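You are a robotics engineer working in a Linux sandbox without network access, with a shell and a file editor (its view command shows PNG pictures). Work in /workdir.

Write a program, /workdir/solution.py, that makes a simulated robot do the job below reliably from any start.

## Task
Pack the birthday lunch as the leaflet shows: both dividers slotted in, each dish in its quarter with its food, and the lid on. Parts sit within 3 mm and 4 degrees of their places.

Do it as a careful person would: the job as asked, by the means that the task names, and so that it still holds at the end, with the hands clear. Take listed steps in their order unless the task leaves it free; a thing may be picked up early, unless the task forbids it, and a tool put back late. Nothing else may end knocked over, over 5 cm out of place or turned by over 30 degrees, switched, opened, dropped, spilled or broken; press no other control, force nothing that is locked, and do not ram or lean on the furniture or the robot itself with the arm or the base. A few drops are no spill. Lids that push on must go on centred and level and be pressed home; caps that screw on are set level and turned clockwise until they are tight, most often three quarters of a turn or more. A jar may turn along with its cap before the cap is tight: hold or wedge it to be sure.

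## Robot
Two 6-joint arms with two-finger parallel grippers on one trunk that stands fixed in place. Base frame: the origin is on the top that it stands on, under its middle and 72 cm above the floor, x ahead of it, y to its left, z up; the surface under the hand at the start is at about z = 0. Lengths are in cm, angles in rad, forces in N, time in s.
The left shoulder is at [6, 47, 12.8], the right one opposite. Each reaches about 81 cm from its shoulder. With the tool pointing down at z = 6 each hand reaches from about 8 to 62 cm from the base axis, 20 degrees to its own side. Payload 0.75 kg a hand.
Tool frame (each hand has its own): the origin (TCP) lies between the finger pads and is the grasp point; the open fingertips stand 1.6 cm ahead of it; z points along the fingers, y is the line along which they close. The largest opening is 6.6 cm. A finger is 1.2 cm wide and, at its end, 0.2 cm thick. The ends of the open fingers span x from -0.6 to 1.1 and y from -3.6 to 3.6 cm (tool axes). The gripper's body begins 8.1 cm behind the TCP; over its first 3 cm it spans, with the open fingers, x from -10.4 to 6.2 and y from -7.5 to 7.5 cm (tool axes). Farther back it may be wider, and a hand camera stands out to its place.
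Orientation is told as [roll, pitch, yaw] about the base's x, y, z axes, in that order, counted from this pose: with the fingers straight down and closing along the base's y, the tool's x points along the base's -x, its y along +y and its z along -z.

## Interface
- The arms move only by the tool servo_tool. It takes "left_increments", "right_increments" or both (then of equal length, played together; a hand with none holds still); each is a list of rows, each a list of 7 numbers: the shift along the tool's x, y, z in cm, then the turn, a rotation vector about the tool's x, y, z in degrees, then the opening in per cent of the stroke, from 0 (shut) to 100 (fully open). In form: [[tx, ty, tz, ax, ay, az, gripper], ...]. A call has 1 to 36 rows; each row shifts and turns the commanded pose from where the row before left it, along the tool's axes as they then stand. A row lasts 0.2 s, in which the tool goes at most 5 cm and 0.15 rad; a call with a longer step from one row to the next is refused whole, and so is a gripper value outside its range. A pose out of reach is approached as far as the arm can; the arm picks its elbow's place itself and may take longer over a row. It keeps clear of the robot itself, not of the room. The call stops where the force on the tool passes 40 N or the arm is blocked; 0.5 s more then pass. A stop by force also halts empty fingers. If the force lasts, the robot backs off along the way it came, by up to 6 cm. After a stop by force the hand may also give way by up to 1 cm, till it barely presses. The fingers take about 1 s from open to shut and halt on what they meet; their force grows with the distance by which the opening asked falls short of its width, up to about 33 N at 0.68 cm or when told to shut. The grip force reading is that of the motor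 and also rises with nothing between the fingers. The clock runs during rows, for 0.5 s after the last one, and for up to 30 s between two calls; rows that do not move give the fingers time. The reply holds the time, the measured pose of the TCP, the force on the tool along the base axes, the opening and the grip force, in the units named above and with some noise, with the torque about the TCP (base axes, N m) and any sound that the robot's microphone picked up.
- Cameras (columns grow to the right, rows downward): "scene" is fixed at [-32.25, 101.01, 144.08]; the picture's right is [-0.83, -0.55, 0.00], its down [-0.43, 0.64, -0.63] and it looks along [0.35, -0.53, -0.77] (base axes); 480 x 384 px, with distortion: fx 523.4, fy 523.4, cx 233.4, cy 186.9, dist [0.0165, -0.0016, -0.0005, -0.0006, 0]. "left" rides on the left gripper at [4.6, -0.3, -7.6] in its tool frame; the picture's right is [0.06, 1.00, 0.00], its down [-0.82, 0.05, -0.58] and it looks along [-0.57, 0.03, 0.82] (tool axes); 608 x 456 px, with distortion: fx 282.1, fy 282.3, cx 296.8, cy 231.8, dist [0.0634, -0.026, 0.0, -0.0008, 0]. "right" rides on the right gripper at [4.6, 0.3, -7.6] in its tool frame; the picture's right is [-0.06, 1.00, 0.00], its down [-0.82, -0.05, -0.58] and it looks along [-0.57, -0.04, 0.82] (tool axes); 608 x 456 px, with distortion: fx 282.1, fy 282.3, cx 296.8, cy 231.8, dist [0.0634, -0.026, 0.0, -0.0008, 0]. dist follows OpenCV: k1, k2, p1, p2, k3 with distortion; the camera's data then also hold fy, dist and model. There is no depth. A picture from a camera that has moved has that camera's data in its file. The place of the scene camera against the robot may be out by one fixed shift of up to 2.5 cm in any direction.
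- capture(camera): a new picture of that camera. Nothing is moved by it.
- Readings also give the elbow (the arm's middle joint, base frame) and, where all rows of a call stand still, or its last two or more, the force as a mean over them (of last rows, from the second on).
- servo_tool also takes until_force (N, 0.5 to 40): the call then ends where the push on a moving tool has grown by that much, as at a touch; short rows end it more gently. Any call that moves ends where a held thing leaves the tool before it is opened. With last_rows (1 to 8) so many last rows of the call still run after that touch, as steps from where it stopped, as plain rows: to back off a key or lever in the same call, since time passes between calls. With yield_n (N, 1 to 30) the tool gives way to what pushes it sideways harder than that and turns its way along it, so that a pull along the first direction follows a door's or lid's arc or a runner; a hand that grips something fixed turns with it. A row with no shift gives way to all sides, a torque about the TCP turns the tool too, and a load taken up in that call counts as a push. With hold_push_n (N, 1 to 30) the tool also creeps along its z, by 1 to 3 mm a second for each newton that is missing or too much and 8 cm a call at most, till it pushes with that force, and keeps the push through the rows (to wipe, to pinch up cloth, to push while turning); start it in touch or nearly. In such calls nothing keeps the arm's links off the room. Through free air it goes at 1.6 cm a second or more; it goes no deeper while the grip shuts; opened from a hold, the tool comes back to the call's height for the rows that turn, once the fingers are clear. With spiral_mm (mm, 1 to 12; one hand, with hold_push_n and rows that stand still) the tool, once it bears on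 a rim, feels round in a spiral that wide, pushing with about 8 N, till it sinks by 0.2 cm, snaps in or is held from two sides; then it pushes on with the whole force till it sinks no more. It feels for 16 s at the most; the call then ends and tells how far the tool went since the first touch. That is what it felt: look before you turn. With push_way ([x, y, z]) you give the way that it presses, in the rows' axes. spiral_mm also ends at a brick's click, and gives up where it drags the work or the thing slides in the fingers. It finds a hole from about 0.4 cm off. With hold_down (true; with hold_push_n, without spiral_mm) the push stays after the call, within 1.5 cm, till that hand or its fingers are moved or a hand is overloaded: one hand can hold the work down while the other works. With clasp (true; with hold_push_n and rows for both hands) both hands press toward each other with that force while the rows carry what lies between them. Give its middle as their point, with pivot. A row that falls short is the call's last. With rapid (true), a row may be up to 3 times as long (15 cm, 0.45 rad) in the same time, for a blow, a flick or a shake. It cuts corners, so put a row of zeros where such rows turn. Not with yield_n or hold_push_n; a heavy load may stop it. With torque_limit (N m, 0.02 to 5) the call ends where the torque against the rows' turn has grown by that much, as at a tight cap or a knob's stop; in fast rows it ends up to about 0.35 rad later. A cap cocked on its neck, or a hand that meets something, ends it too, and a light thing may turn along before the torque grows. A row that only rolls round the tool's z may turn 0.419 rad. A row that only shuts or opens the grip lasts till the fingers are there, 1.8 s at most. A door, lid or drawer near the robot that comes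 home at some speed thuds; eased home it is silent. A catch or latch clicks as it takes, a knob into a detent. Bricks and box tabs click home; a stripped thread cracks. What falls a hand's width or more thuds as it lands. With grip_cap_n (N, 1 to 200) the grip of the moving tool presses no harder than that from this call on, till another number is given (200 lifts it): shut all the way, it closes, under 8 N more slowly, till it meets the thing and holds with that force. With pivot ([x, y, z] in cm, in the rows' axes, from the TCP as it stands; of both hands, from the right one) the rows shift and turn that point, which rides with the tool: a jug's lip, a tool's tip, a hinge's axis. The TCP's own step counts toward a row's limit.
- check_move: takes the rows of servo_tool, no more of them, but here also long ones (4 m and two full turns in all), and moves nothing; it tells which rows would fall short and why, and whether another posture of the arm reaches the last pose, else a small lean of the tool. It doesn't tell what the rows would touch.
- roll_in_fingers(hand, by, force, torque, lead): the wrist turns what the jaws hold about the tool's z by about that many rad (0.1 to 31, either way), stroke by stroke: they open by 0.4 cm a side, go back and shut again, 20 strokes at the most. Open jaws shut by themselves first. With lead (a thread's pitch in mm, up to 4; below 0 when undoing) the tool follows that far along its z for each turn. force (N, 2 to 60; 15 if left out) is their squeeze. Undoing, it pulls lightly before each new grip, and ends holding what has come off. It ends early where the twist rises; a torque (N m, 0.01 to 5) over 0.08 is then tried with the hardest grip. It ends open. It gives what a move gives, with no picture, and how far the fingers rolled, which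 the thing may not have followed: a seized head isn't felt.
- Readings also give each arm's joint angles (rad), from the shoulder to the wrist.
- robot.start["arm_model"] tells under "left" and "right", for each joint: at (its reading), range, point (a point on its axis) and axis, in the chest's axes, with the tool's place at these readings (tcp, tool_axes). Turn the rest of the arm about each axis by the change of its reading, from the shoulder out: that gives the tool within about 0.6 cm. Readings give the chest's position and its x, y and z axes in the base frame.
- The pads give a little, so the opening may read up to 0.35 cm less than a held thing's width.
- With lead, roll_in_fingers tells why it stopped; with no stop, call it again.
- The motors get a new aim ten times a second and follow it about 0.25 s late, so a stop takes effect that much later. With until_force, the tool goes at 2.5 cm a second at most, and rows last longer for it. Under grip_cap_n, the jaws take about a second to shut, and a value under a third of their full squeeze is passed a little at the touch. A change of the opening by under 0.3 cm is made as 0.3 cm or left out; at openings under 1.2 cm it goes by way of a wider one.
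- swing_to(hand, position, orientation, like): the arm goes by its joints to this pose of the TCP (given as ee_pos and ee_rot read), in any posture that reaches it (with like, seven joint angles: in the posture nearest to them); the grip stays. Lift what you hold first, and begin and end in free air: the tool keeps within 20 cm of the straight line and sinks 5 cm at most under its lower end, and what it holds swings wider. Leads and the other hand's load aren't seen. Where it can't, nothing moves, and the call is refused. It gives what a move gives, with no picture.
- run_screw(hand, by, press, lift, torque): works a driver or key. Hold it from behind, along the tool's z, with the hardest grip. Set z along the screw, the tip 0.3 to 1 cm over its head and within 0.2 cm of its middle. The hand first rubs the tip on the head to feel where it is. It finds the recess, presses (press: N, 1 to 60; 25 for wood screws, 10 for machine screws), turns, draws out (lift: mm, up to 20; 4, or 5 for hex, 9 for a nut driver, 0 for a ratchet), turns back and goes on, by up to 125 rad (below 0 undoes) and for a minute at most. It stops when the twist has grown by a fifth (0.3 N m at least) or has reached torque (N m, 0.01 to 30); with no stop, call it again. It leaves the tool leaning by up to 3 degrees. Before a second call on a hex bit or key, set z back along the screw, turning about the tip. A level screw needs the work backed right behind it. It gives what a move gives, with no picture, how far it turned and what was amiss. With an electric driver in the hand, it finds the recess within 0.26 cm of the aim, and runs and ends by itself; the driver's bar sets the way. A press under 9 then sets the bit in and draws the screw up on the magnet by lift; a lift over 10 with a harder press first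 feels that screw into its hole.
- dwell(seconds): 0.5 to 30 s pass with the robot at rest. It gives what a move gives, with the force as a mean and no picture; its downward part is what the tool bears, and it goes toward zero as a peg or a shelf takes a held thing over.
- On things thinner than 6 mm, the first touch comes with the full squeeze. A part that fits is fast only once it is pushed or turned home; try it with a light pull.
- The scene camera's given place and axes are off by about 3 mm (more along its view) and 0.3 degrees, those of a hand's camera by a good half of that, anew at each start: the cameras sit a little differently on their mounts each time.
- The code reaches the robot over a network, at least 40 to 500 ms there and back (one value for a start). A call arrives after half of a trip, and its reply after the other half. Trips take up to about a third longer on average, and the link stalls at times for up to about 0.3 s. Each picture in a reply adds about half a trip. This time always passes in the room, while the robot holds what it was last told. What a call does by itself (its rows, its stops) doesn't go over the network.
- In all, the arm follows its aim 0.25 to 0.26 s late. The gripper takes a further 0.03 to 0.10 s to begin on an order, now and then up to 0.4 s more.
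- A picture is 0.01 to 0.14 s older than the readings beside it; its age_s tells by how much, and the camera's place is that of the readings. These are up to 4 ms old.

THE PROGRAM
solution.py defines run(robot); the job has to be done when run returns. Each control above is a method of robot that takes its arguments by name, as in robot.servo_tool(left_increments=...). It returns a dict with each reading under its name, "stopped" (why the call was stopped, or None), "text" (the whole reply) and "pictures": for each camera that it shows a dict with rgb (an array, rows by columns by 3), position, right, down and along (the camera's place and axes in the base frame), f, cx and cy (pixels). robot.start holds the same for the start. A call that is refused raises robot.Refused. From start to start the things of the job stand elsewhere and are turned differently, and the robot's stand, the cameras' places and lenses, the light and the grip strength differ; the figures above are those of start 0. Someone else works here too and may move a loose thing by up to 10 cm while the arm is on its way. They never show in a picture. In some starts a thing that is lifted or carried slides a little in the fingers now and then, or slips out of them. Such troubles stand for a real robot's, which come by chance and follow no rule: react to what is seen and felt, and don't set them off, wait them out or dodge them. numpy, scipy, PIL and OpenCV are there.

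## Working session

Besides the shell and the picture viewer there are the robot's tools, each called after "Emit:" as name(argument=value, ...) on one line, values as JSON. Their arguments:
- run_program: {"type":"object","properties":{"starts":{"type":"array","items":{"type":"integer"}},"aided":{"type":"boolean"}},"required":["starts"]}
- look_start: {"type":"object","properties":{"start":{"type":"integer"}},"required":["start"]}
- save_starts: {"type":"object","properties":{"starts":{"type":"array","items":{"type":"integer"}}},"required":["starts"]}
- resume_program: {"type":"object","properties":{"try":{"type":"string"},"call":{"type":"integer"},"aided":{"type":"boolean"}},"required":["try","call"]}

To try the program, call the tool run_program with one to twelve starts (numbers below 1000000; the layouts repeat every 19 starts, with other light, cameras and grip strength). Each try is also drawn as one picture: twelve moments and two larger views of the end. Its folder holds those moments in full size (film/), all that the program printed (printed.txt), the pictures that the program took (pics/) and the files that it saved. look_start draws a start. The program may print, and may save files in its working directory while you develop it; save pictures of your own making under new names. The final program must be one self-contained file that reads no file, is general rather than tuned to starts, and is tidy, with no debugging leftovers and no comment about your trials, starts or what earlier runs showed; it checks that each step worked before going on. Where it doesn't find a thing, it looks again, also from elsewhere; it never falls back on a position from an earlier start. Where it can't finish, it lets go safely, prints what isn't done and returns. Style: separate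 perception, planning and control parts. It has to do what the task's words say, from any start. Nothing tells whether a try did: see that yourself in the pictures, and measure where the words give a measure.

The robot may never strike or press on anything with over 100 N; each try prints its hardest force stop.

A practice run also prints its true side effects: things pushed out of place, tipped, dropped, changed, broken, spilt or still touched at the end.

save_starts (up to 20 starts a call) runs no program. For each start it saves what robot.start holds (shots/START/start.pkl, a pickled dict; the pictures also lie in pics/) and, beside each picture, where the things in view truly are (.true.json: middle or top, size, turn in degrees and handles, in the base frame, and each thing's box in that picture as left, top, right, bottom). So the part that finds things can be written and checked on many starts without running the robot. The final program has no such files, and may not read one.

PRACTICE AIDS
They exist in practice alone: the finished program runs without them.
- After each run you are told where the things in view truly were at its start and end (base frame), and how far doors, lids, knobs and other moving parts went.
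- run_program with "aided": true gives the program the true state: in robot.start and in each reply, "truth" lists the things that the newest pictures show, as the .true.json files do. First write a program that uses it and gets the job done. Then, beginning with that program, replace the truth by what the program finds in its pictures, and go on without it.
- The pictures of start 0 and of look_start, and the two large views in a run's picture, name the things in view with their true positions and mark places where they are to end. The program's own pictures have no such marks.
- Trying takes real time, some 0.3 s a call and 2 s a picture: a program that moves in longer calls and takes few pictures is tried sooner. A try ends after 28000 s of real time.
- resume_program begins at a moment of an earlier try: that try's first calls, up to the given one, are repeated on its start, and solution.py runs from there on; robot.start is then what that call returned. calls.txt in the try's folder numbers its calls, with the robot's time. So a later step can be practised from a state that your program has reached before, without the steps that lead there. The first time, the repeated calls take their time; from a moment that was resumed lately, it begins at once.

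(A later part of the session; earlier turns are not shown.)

View /workdir/tmp/m.png

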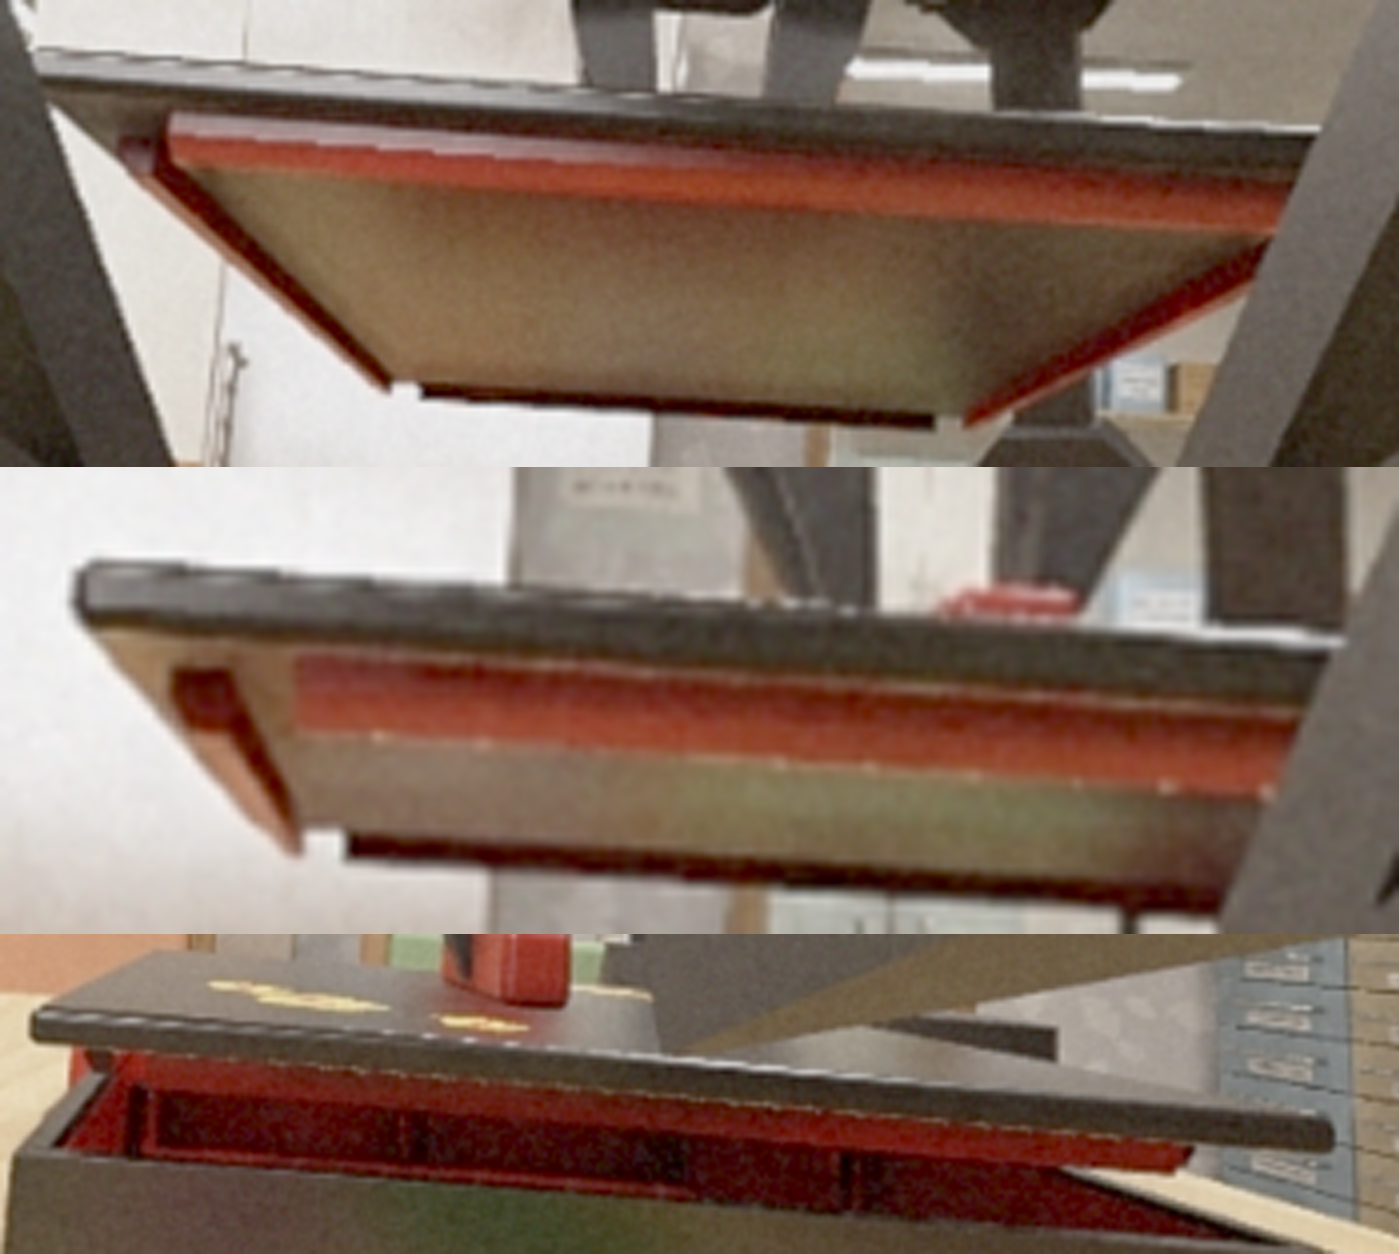

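```bash
cd /workdir && ls -la . src && wc -l src/* && cat build.sh && cat src/a_head.py src/b_job.py
```

```text
.:
total 256
drwxr-xr-x  8 agent agent  4096 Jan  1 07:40 .
drwxr-xr-x 22 root  root   4096 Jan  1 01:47 ..
-rwxr-xr-x  1 agent agent    98 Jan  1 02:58 build.sh
-rw-r--r--  1 agent agent  1348 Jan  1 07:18 crops.py
-rw-r--r--  1 agent agent  3743 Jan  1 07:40 dev.py
-rw-r--r--  1 agent agent  2386 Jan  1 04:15 dev_common.py
-rw-r--r--  1 agent agent  1556 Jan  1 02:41 devlib.py
-rw-r--r--  1 agent agent   959 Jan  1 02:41 e1.py
-rw-r--r--  1 agent agent  1101 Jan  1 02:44 e2.py
-rw-r--r--  1 agent agent  1769 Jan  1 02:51 e3.py
-rw-r--r--  1 agent agent  1780 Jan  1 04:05 e4.py
-rw-r--r--  1 agent agent  1656 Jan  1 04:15 e5.py
-rw-r--r--  1 agent agent  1669 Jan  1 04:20 e6.py
-rw-r--r--  1 agent agent   359 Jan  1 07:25 ed.py
-rw-r--r--  1 agent agent  2284 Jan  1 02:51 errm.py
-rw-r--r--  1 agent agent  2997 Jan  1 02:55 fingfit.py
-rw-r--r--  1 agent agent  3486 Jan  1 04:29 fitshape.py
-rw-r--r--  1 agent agent  1772 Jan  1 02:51 fric.py
-rw-r--r--  1 agent agent   404 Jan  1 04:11 full.py
-rw-r--r--  1 agent agent   744 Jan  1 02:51 kin_dev.py
-rw-r--r--  1 agent agent  2153 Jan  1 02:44 leaf.py
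-rw-r--r--  1 agent agent   728 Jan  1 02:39 mont.py
-rw-r--r--  1 agent agent   895 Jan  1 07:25 ov.py
drwxr-xr-x  2 agent agent  4096 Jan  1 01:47 pics
-rw-r--r--  1 agent agent  4371 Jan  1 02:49 pnp.py
-rw-r--r--  1 agent agent   925 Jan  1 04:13 rect.py
-rw-r--r--  1 agent agent  1084 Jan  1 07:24 rl.py
drwxr-xr-x 27 agent agent  4096 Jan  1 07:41 runs
-rw-r--r--  1 agent agent  2172 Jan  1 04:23 shapes0.py
drwxr-xr-x 21 agent agent  4096 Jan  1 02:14 shots
-rw-r--r--  1 agent agent 88957 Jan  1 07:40 solution.py
-rw-r--r--  1 agent agent  1662 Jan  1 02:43 sr.py
drwxr-xr-x  2 agent agent  4096 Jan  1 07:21 src
drwxr-xr-x  3 agent agent  4096 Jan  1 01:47 start0
-rw-r--r--  1 agent agent  1924 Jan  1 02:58 t_cal.py
-rw-r--r--  1 agent agent   573 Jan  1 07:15 t_marks.py
-rw-r--r--  1 agent agent  1542 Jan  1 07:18 t_plan.py
-rw-r--r--  1 agent agent  1710 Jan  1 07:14 t_spot.py
drwxr-xr-x  2 agent agent  4096 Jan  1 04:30 tmp
-rw-r--r--  1 agent agent  1434 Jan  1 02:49 tri.py
-rw-r--r--  1 agent agent   935 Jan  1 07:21 x1.py
-rw-r--r--  1 agent agent   790 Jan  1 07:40 x2.py

src:
total 112
drwxr-xr-x 2 agent agent  4096 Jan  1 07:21 .
drwxr-xr-x 8 agent agent  4096 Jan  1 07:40 ..
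-rw-r--r-- 1 agent agent  2549 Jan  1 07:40 a_head.py
-rw-r--r-- 1 agent agent 10325 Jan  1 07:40 b_job.py
-rw-r--r-- 1 agent agent  9118 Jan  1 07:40 c_view.py
-rw-r--r-- 1 agent agent  6665 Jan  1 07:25 d_calib.py
-rw-r--r-- 1 agent agent  8032 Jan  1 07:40 e_fit.py
-rw-r--r-- 1 agent agent 10800 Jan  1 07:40 e_world.py
-rw-r--r-- 1 agent agent  5176 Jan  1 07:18 f_kin.py
-rw-r--r-- 1 agent agent 10389 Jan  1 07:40 f_plan.py
-rw-r--r-- 1 agent agent  8564 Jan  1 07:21 g_arm.py
-rw-r--r-- 1 agent agent 12806 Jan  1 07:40 h_pack.py
  106 src/a_head.py
  252 src/b_job.py
  189 src/c_view.py
  127 src/d_calib.py
  146 src/e_fit.py
  201 src/e_world.py
   94 src/f_kin.py
  190 src/f_plan.py
  176 src/g_arm.py
  287 src/h_pack.py
 1768 total
#!/bin/bash
# usage: build.sh [extra files...]
cd /workdir; cat src/[a-y]_*.py "$@" > solution.py
"""Packs the birthday lunch as its leaflet shows.

The parts of this file, in order: geometry, the job, perception, planning, control.
Lengths are in cm and angles in rad; a pose is a 4 x 4 matrix in the base frame.
"""
import itertools
from contextlib import suppress
from dataclasses import dataclass, field, replace
from functools import cache, partial

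import cv2
import numpy as np
from scipy.ndimage import gaussian_filter1d, map_coordinates, maximum_filter1d, uniform_filter1d
from scipy.spatial.transform import Rotation

DEG = np.pi / 180
UP = np.array([0.0, 0.0, 1.0])


class Trouble(Exception):
    """A step did not go as planned."""


# =====================================================================================
# Geometry
# =====================================================================================

def turn(vector):
    """Rotation matrix of a rotation vector."""
    return cv2.Rodrigues(np.asarray(vector, float))[0]


def turn_vector(matrix):
    return Rotation.from_matrix(matrix).as_rotvec()


def pose(position=(0, 0, 0), rotation=None):
    out = np.eye(4)
    out[:3, 3] = position
    if rotation is not None:
        out[:3, :3] = rotation
    return out


def flat_pose(x, y, z, yaw=0.0):
    return pose((x, y, z), turn(yaw * UP))


def inverse(a):
    return pose(-a[:3, :3].T @ a[:3, 3], a[:3, :3].T)


def apply(a, points):
    return np.asarray(points) @ a[:3, :3].T + a[:3, 3]


def shifted(a, shift):
    return pose(a[:3, 3] + shift, a[:3, :3])


def raised(a, height):
    return shifted(a, height * UP)


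def nudged(a, step):
    """Pose a, shifted by step[:3] and turned about its own origin by step[3:]."""
    return pose(a[:3, 3] + step[:3], turn(step[3:]) @ a[:3, :3])


def step_between(a, b):
    """The step that nudges pose a into pose b."""
    return np.r_[b[:3, 3] - a[:3, 3], turn_vector(b[:3, :3] @ a[:3, :3].T)]


def yaw_of(a):
    return np.arctan2(a[1, 0], a[0, 0])


def tilt_of(a):
    return np.arccos(np.clip(a[2, 2], -1, 1))


def wrap(angle, period=2 * np.pi):
    return (angle + period / 2) % period - period / 2


def length(vector):
    return np.linalg.norm(vector, axis=-1)


def unit(vector):
    return vector / np.maximum(length(vector), 1e-9)[..., None]


def heading(angle):
    return np.array([np.cos(angle), np.sin(angle), 0.0])


FINGERS_DOWN = np.diag([-1.0, 1.0, -1.0])


def hand_axes(yaw, pitch=0.0):
    """Tool axes: fingers down, pitched about the closing line, then yawed."""
    return turn(yaw * UP) @ turn((0, pitch, 0)) @ FINGERS_DOWN


# =====================================================================================
# The job: what the things look like, how they can be held, and where the leaflet puts them
# =====================================================================================

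CASE_OUTER = (12.0, 9.8)
CASE_INNER = (11.42, 9.22)
CASE_HEIGHT = 5.5
CASE_FLOOR = 0.6
BOARD_HEIGHT = 0.8
FOOD_SQUEEZE = 4.0
FULL_SQUEEZE = 200.0

# Ranges of hue (degrees), saturation and brightness (against the picture's bright parts),
# and how softly the range of saturation ends.
PAINTS = {
    "red": ((-14, 17), (0.52, 2), (0.12, 9), 0.1),
    "pink": ((-45, 13), (0.11, 0.54), (0.3, 9), 0.1),
    "salmon": ((10, 28), (0.33, 2), (0.3, 9), 0.1),
    "orange": ((22, 38), (0.6, 2), (0.25, 9), 0.1),
    "yellow": ((36, 66), (0.48, 2), (0.3, 9), 0.1),
    "skin": ((55, 115), (0.14, 0.62), (0.12, 0.6), 0.1),
    "jade": ((97, 170), (0.1, 0.45), (0.2, 9), 0.1),
    "blue": ((190, 260), (0.14, 2), (0.15, 9), 0.1),
    "white": ((-99, 399), (-1, 0.19), (0.45, 9), 0.22),
    "black": ((-99, 399), (-1, 2), (-1, 0.33), 0.1),
}


def loft(centres, levels, steps=24):
    """A convex body. At each level (z, radius) its outline keeps that radius round the centres."""
    ring = np.array([heading(angle)[:2] for angle in np.arange(steps) * 2 * np.pi / steps])
    points = []
    for z, radius in levels:
        cloud = (np.array(centres)[:, None] + radius * ring).reshape(-1, 2)
        outline = cloud[cv2.convexHull(cloud.astype(np.float32), returnPoints=False)[:, 0]]
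        points.append(np.c_[outline, np.full(len(outline), z)])
    return np.vstack(points)


def corners(x, y):
    return [(x, y), (-x, y), (-x, -y), (x, -y)]


def block(xs, half_width, zs):
    return np.array(list(itertools.product(xs, (-half_width, half_width), zs)), float)


@dataclass
class Patch:
    """A part of a thing that shows in some paints, as a union of convex pieces."""
    paints: tuple
    pieces: list
    on_top: bool = False


@dataclass
class Solid:
    """A prism with rounded corners that the hand must not touch; with a wall, it is hollow."""
    half: tuple
    top: float
    radius: float = 0.0
    wall: float = 0.0
    yaw: float = 0.0

    @property
    def box(self):
        return block((-self.half[0], self.half[0]), self.half[1], (0, self.top))

    @property
    def filled(self):
        return replace(self, wall=0.0)

    def distance(self, points):
        points = points @ turn(self.yaw * UP) if self.yaw else points
        x, y = (np.abs(points[..., k]) - self.half[k] + self.radius for k in (0, 1))
        aside = box_distance(x, y) - self.radius
        if self.wall:
            aside = np.abs(aside + self.wall / 2) - self.wall / 2
        return box_distance(aside, np.abs(points[..., 2] - self.top / 2) - self.top / 2)


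def box_distance(a, b):
    return np.hypot(np.maximum(a, 0), np.maximum(b, 0)) + np.minimum(np.maximum(a, b), 0)


@dataclass
class Grip:
    """Where the pads go (in the thing's frame), the heading of their closing line, and how far
    the hand leans along that line."""
    point: tuple
    closing: float
    width: float
    cost: float = 0.0
    lean: float = 0.0


@dataclass(eq=False)
class Kind:
    name: str
    patches: list
    solids: list
    grips: list
    period: float              # the turn after which its outline repeats; 0 for a round thing
    seat: str = "plain"        # how it goes in: plain, slot or plug
    squeeze: float = FULL_SQUEEZE
    marks: np.ndarray = None   # points on the lines of its top, which tell its front from its back
    mark_shade: float = 0.0    # +1 for light lines, -1 for dark ones

    @property
    def height(self):
        return max(solid.top for solid in self.solids)

    @property
    def middle(self):
        return np.array([0, 0, self.height / 2])

    @property
    def radius(self):
        return max(length(np.subtract(solid.half, solid.radius)) + solid.radius for solid in self.solids)

    @property
    def is_food(self):
        return self.squeeze < FULL_SQUEEZE

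    @property
    def box(self):
        return self.solids[0].box

    @property
    def repeat(self):
        """The turn after which it looks the same."""
        return self.period if self.marks is None else 2 * np.pi

    @property
    def like_turns(self):
        return np.arange(0, 2 * np.pi - 0.01, self.repeat or 15 * DEG)


def food_grips(faces, heights):
    """Grips across some pairs of faces (heading, width); the first of the heights is the best."""
    return [Grip((0, 0, z), closing * DEG, width, 0.5 * rank)
            for closing, width in faces for rank, z in enumerate(heights)]


def divider(name, half, bridge, offsets):
    pieces = [block((-half, -0.32), 0.245, (0, 3.97)), block((0.32, half), 0.245, (0, 3.97)),
              block((-half, half), 0.245, bridge)]
    grips = [Grip((side * x, 0, 2.7), 90 * DEG, 0.5, 0.3 * x) for x in offsets for side in (1, -1)]
    return Kind(name, [Patch(("red",), pieces)], [Solid((half, 0.25), 4.0)], grips, np.pi, "slot")


def oblong_dish(name, paint):
    rim = loft(corners(4.01, 2.13), [(2.0, 0.75)])
    solids = [Solid((4.8, 2.9), 2.0, 0.6, 0.3), Solid((4.8, 2.9), 0.4, 0.6)]
    grips = [Grip((0, side * 2.75, 1.7), 90 * DEG, 0.3, 0.0, -side * 4 * DEG) for side in (1, -1)]
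    return Kind(name, [Patch((paint,), [rim])], solids, grips, np.pi)


def round_dish(name, paint):
    rim = loft([(0, 0)], [(2.8, 2.96)], 48)
    solids = [Solid((2.95, 2.95), 2.8, 2.95, 0.3), Solid((2.6, 2.6), 0.4, 2.6)]
    grips = [Grip((0, 0, 2.2), closing * DEG, 5.75) for closing in range(0, 180, 15)]
    return Kind(name, [Patch((paint,), [rim])], solids, grips, 0.0)


def salmon():
    centres = [(2.71, 0.74), (-2.22, 1.02), (-2.71, -0.74), (2.22, -1.02)]
    body = loft(centres, [(0, 0.2), (0.1, 0.44), (0.34, 0.54), (1.81, 0.54), (1.94, 0.48), (2, 0.35)])
    chevron = np.vstack([np.linspace((0, 1.05, 2), (0.42, 0, 2), 6), np.linspace((0.42, 0, 2), (0.22, -1.05, 2), 6)])
    marks = np.vstack([chevron + (0.69 * k - 2.7, 0, 0) for k in range(8)])
    return Kind("salmon", [Patch(("salmon",), [body])], [Solid((3.2, 1.42), 2.0, 0.5, yaw=-3.2 * DEG)],
                food_grips([(86.8, 2.85)], (1.3, 1.55)), np.pi, "plain", FOOD_SQUEEZE, marks, 1.0)


def omelette():
    body = loft(corners(0.41, 0.91), [(0, 0.76), (0.28, 1.0), (2.26, 1.0), (2.4, 0.93)])
    spiral = np.array([(1.2 - 0.00158 * angle) * heading(angle * DEG) * (1, 1.36, 0) + 2.4 * UP
                       for angle in range(0, 560, 8)])
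    return Kind("omelette", [Patch(("yellow",), [body])], [Solid((1.41, 1.91), 2.4, 0.9)],
                food_grips([(0, 2.82), (90, 3.82)], (1.5, 1.9)), np.pi, "plain", FOOD_SQUEEZE, spiral, -1.0)


def pumpkin():
    centres = corners(0.675, 0.675)
    skin = np.vstack([loft(centres, [(2.2, 0.84), (2.72, 0.77)]), loft([(0, 0)], [(2.9, 0.6)], 8)])
    body = np.vstack([loft(centres, [(0, 0.46), (0.5, 0.84)]), skin])
    patches = [Patch(("orange", "skin"), [body]), Patch(("skin",), [skin])]
    return Kind("pumpkin", patches, [Solid((1.51, 1.51), 2.9, 0.8)],
                food_grips([(0, 3.02), (90, 3.02)], (1.6, 2.0)), np.pi / 2, "plain", FOOD_SQUEEZE)


def rice():
    lobes = [[0.97 * heading(k * 72 * DEG)[:2]] for k in range(5)]
    top = [loft(lobe, [(3.2, 1.0)]) for lobe in lobes] + [loft([(0, 0)], [(3.2, 1.0)], 8)]
    body = [loft(lobe, [(0, 0.7), (0.34, 1.03), (3.07, 1.03), (3.22, 0.93)]) for lobe in lobes]
    plum = loft([(0, 0)], [(3.2, 0.55), (3.38, 0.45), (3.5, 0.2)], 12)
    patches = [Patch(("white",), top, True), Patch(("red",), [plum], True),
               Patch((), body + [loft([(0, 0)], [(0, 1.0), (3.2, 1.0)], 8)])]
    return Kind("rice", patches, [Solid((1.95, 1.95), 3.2, 1.95)],
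                food_grips([(18 + 36 * k, 3.7) for k in range(5)], (2.4, 2.7)), 72 * DEG, "plain", FOOD_SQUEEZE)


def lid():
    plate = block((-11.96, 11.96), 9.77, (0.75, 1.2))
    handle = loft(corners(3.58, 0.59), [(1.3, 0.2), (2.8, 0.2), (3.0, 0.03)], 12)
    solids = [Solid(CASE_OUTER, 1.2), Solid((3.8, 0.8), 3.0)]
    return Kind("lid", [Patch(("black",), [plate]), Patch(("red",), [handle])], solids,
                [Grip((0, 0, 2.2), 90 * DEG, 1.6)], np.pi, "plug")


CASE = Kind("case", [Patch(("red",), [block((-CASE_INNER[0], CASE_INNER[0]), CASE_INNER[1], (CASE_HEIGHT,))])],
            [Solid(CASE_OUTER, CASE_HEIGHT, 0, 0.58), Solid(CASE_OUTER, CASE_FLOOR)], [], np.pi)


@dataclass(eq=False)
class Thing:
    kind: Kind
    goal: np.ndarray            # its pose in the case's frame, by the leaflet
    dish: "Thing" = None        # what it stands on
    place: np.ndarray = None    # where it was last seen
    trust: float = 0.0          # how well that was borne out, 0 to 1
    packed: np.ndarray = None   # its pose in the case's frame, once it is in
    last_seen: np.ndarray = None   # the point where its middle last was
    carries: int = 0            # how often it has been carried to its goal
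    tries: int = 0              # how often the work on it has gone wrong
    not_at: list = field(default_factory=list)   # points where a closer look did not find it

    @property
    def name(self):
        return self.kind.name


def leaflet_steps():
    """The things in the leaflet's order. The case's x runs to the reader's right, its y away."""
    def in_quarter(kind, right, back):
        return Thing(kind, flat_pose(5.82 * right, 4.72 * back, CASE_FLOOR))

    def on(dish, kind, x=0.0):
        return Thing(kind, shifted(dish.goal, (x, 0, dish.kind.solids[1].top)), dish)

    long = Thing(divider("long divider", 11.33, (0, 2.0), (1.5,)), flat_pose(0, 0, CASE_FLOOR))
    short = Thing(divider("short divider", 9.12, (2.05, 3.97), (2.2, 3.2)), flat_pose(0, 0, CASE_FLOOR, 90 * DEG))
    pink = in_quarter(round_dish("pink dish", "pink"), -1, -1)
    white = in_quarter(round_dish("white dish", "white"), 1, 1)
    green = in_quarter(oblong_dish("green dish", "jade"), 1, -1)
    blue = in_quarter(oblong_dish("blue dish", "blue"), -1, 1)
    slice_kind = omelette()
    return [long, short, pink, white, green, blue,
            on(green, slice_kind, 2.0), on(green, slice_kind, -2.0), on(blue, salmon()),
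            on(pink, rice()), on(white, pumpkin()), Thing(lid(), flat_pose(0, 0, CASE_HEIGHT - 0.75))]
```

```bash
cd /workdir && cat src/h_pack.py
```

```text
MOST_TRIES = 7
# How far a thing may be from its goal: sideways, in height, in its turn and in its tilt.
AIMED_FOR = np.array([0.16, 0.3, 2.2 * DEG, 4 * DEG])
ALLOWED = np.array([0.27, 0.3, 3.6 * DEG, 4 * DEG])


class Packer:
    """Does the job, thing by thing."""

    def __init__(self, robot):
        chest = np.array(robot.start["chest position"])
        calibration = Calibration({hand: Kinematics(robot.start["arm_model"][hand], chest) for hand in SIDES})
        self.world = World(calibration)
        self.planner = Planner(self.world)
        self.arms = {hand: Arm(robot, hand, calibration) for hand in SIDES}
        self.arm = self.arms["right"]
        self.load = self.held = None   # the thing in the working hand, and its pose in the tool frame

    # ---- getting about

    def use(self, hand):
        """Makes one arm the working one, and parks the other."""
        if hand != self.arm.hand:
            self.travel(self.planner.parking(self.arm.hand))
            self.arm = self.arms[hand]

    def load_points(self):
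        return [apply(self.held, self.load.kind.box)] if self.load else []

    def rise(self):
        above = self.planner.aloft(self.arm.tool, self.load_points())
        if above[2, 3] > self.arm.tool[2, 3] + 0.3:
            self.arm.move(above, 1.5 if self.load else 2.5)
        if not self.arm.in_step and not self.load:
            self.arm.synchronise()

    def travel(self, target):
        """Takes the hand over everything to a pose, or to above it if it is low."""
        self.rise()
        load = self.load_points()
        self.arm.follow(self.planner.crossing(self.arm.hand, self.arm.q, self.planner.aloft(target, load), load), 1)

    # ---- looking

    def pictures(self, hand, point, distance, sights=ONE_SIGHT, yaw=None, along=None):
        """Pictures of a point, from a hand if it can see it, else from the other."""
        def plan(arm):
            facing = yaw_of(arm.tool @ pose(rotation=FINGERS_DOWN)) if yaw is None else yaw
            tools, cost = self.planner.viewpoints(arm.hand, arm.camera, point, distance, sights, facing, along)
            return cost + 4 * (arm.hand != hand), arm.hand, tools

        cost, hand, tools = min(map(plan, self.arms.values()), key=lambda option: option[0])
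        if not np.isfinite(cost):
            raise Trouble("no hand can look at a place")
        self.use(hand)
        self.arm.open()
        views = []
        for tool in tools:
            self.travel(tool)
            views.append(self.arm.look())
        return views

    def get_bearings(self):
        """Looks over the table, and measures each arm's errors against the case."""
        views = []
        for hand, side in SIDES.items():
            own = [self.pictures(hand, np.array([x, y * side, 2]), 33, yaw=0)[0] for x, y in LOOKOUTS[:3]]
            self.arm.mount = measure_mount(own)
            for view in own:
                view.remount(self.arm.mount)
            views += own
        self.world.find_case(views)
        for hand in reversed(SIDES):
            self.gauge(hand, ((-20, 21), (-75, 20), (20, 16)))
        for view in views:
            view.tool = self.world.calibration.tool(view.hand, view.q)
            self.world.take_in(view)

    def gauge(self, hand, standpoints):
        """Measures an arm against the case's rim from some standpoints (yaw, distance)."""
        for attempt in range(3):
            results = [self.world.register(self.pictures(hand, apply(self.world.case, CASE_HEIGHT * UP), distance,
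                                                         yaw=(yaw + 25 * attempt) * DEG * SIDES[hand])[0])
                       for yaw, distance in standpoints]
            if 2 * sum(results) > len(results):
                return
            self.world.find_case([self.pictures(hand, np.array([27, y, 2]), 36, yaw=0)[0] for y in (12, -12)])
        raise Trouble("the case was not found")

    def search(self, thing):
        """Looks over the table for a thing, nearest first to where it was last seen."""
        last = np.zeros(3) if thing.last_seen is None else thing.last_seen
        points = [np.array([x, y * side, 2]) for x, y in LOOKOUTS for side in SIDES.values()]
        points.sort(key=lambda point: length(point - last))
        for point in ([] if thing.last_seen is None else [last]) + points:
            with suppress(Trouble):
                views = self.pictures("left" if point[1] > 0 else "right", point, 28, yaw=0.8 * np.sin(2 * thing.tries))
                self.world.take_in(views[0], thing)
                sighting = self.world.locate(thing, views)
                if sighting:
                    return self.world.claim(thing, sighting.place, sighting.score)
        thing.not_at.clear()
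        raise Trouble(f"the {thing.name} was not found")

    def examine(self, thing, hand):
        """Finds out just how a thing lies."""
        kind, place = thing.kind, self.world.place(thing)
        middle = apply(place, kind.middle)
        views = self.pictures(hand, middle, max(15, 11 + kind.radius), STEREO_SIGHTS,
                              2.4 * thing.tries if thing.tries else None, yaw_of(place) if kind.radius > 5 else None)
        if thing.packed is not None and not any([self.world.register(view) for view in views]):
            self.gauge(self.arm.hand, ((0, 21),))
            raise Trouble("the case's rim did not show")
        sighting = self.world.locate(thing, views)
        if sighting is None:
            thing.not_at += [middle] * (thing.tries > 1)
            self.world.note(thing, None, 0.0)
            raise Trouble(f"the {thing.name} is not where it was seen")
        self.world.claim(thing, sighting.place, sighting.score)
        self.world.take_in(views[0], thing)
        if length(apply(sighting.place, kind.middle) - middle) > 3:
            raise Trouble(f"the {thing.name} lies elsewhere than it was seen")

    def look_at_load(self):
        """Measures how the load sits in the hand. Returns the picture, with the load left out."""
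        view = self.arm.look()
        sighting = seen_in_hand(self.load.kind, view, self.held)
        if sighting.score > 0.3:
            self.held = sighting.place
        view.hide(apply(view.tool @ self.held, self.load.kind.box))
        return view

    def resting_grip(self):
        """The load's pose in the tool frame once it stands on something and no longer droops."""
        closing = self.held[:3, :3] @ self.hold[:3, 1]
        return pose(PAD, turn((-np.arctan2(closing[2], closing[1]), 0, 0))) @ pose(-PAD) @ self.held

    # ---- taking and letting go

    def take(self, thing, leg):
        arm, opening = self.arm, self.planner.opening(thing, self.world.place(thing), leg)
        self.travel(self.world.place(thing) @ leg.hold)
        view = arm.look()
        if thing.packed is not None:
            self.world.register(view)
        self.world.confirm(thing, view)
        place = self.world.place(thing)
        target = place @ leg.hold
        arm.grip(opening)
        above = raised(target, max(apply(place, thing.kind.box)[:, 2].max() + 1.0 - apply(target, PAD)[2], 0))
        self.travel(target)
        arm.move(above, 2.0)
        arm.settle(above, 0.08, 0.8 * DEG)
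        arm.move(target, 0.6)
        arm.settle(target, 0.08, 0.8 * DEG, 3)
        self.release_opening = opening
        arm.grip(0, thing.kind.squeeze)
        if abs(arm.width - leg.width + 0.1) > 0.45:
            raise Trouble(f"the fingers closed on {arm.width} cm instead of the {thing.name}")
        self.load, self.held, self.hold = thing, gripped(inverse(arm.tool) @ place, leg.hold), leg.hold
        self.world.note(thing, None, 0.0)
        self.rise()

    def let_go(self, opening):
        thing, place = self.load, self.arm.tool @ self.resting_grip()
        self.arm.grip(opening)
        self.load = None
        self.world.note(thing, place, FOUND)
        self.rise()

    def bring(self, place, speed=1.0, **options):
        """Moves the load in a straight line to a pose."""
        return self.arm.move(place @ inverse(self.resting_grip()), speed, **options)

    def steady(self, place, tolerance=0.05, angle=0.5 * DEG, tries=8):
        return self.arm.settle(place @ inverse(self.resting_grip()), tolerance, angle, tries)

    def set_down(self, leg):
        def end():
            return self.world.case @ leg.end if leg.to_goal else leg.end

        def over():
            return self.planner.aloft(end() @ inverse(self.resting_grip()), self.load_points())

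        view = self.look_at_load()
        if leg.to_goal:
            for rise in (0, 4, 8):
                self.travel(self.planner.rim_standpoint(view, over(), rise))
                if self.world.register(self.look_at_load()):
                    break
            else:
                raise Trouble("the case's rim did not show")
        self.travel(over())
        if leg.to_goal and self.load.kind.seat == "slot":
            self.slot_in(leg.end)
        else:
            if leg.to_goal:
                self.arm.settle(over(), 0.1, 1 * DEG, 3)
                self.bring(raised(end(), 2.2), 1.5)
                self.world.register(self.look_at_load())
            self.bring(raised(end(), 1.0), 1.2)
            self.steady(raised(end(), 1.0), 0.05 if leg.to_goal else 0.15)
            self.bring(raised(end(), 0.1), 0.3)
        self.let_go(self.planner.opening(self.load, end(), replace(leg, hold=inverse(self.resting_grip()))))

    def slot_in(self, goal):
        """Dips one end of a divider into the case, slides that to the wall, levels it and lowers it."""
        half = self.load.kind.solids[0].half[0]
        end = np.sign(self.held[0, 0])
        corner = np.array([end * half, 0, 0])

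        def dipped(rise, outward, height):
            tipped = pose(corner + (end * outward, 0, height - CASE_FLOOR), turn((0, end * rise / (2 * half), 0)))
            return self.world.case @ goal @ tipped @ pose(-corner)

        self.bring(dipped(1.4, -0.28, 6.0))
        self.steady(dipped(1.4, -0.28, 6.0))
        self.world.register(self.look_at_load())
        self.bring(dipped(1.4, -0.28, 4.9), 0.5)
        self.steady(dipped(1.4, -0.28, 4.9), 0.04, 0.3 * DEG)
        self.bring(dipped(1.4, 0.08, 4.9), 0.15)
        self.bring(dipped(0.7, 0.08, 4.9), 0.2)
        self.bring(dipped(0.0, 0.08, 4.9), 0.2)
        self.bring(dipped(0.0, 0.0, 4.6), 0.2)
        self.bring(dipped(0.0, 0.0, CASE_FLOOR - 0.2), 0.4, until_force=12)
        self.world.calibration.loosen_case(0.1, 0.01)

    # ---- the job

    def is_home(self, thing):
        return np.all(self.world.miss(thing) < (AIMED_FOR if thing.carries < 3 else ALLOWED))

    def pack(self, thing):
        """Works on a thing till it is seen to be at its goal. Tells whether it is."""
        while thing.tries + thing.carries // 3 < MOST_TRIES:
            try:
                if thing.place is None:
                    self.search(thing)
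                self.examine(thing, self.hand_for(thing))
                if self.is_home(thing):
                    return True
                leg = self.planner.next_leg(thing, self.arm.hand, 0.7 * thing.tries)
                if leg.hand != self.arm.hand:
                    self.examine(thing, leg.hand)
                    leg = self.planner.next_leg(thing, self.arm.hand, 0.7 * thing.tries)
                    self.use(leg.hand)
                self.take(thing, leg)
                thing.carries += leg.to_goal
                self.set_down(leg)
            except Trouble as trouble:
                print(f"{thing.name}: {trouble}")
                thing.tries += 1
                self.recover()
        return False

    def hand_for(self, thing):
        with suppress(Trouble):
            if thing.packed is None:
                return self.planner.next_leg(thing, self.arm.hand).hand
        return self.arm.hand

    def recover(self):
        """Frees the hand after a trouble."""
        if self.load:
            self.let_go(self.arm.width + 0.8)
        elif self.arm.opening == 0:
            self.arm.grip(self.release_opening)
        self.rise()

    def work(self):
        self.get_bearings()
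        for thing in self.world.things:
            if not self.pack(thing):
                print(f"Not done: the {thing.name} and what comes after it.")
                break
        self.travel(self.planner.parking(self.arm.hand))


def gripped(held, hold):
    """A thing's pose in the tool frame once the closing fingers have centred and squared it."""
    squared = Rotation.align_vectors([(0, 1, 0)], [held[:3, :3] @ hold[:3, 1]])[0].as_matrix()
    held = pose(PAD, squared) @ pose(-PAD) @ held
    return shifted(held, (0, -apply(held @ hold, PAD)[1], 0))


def run(robot):
    Packer(robot).work()
```

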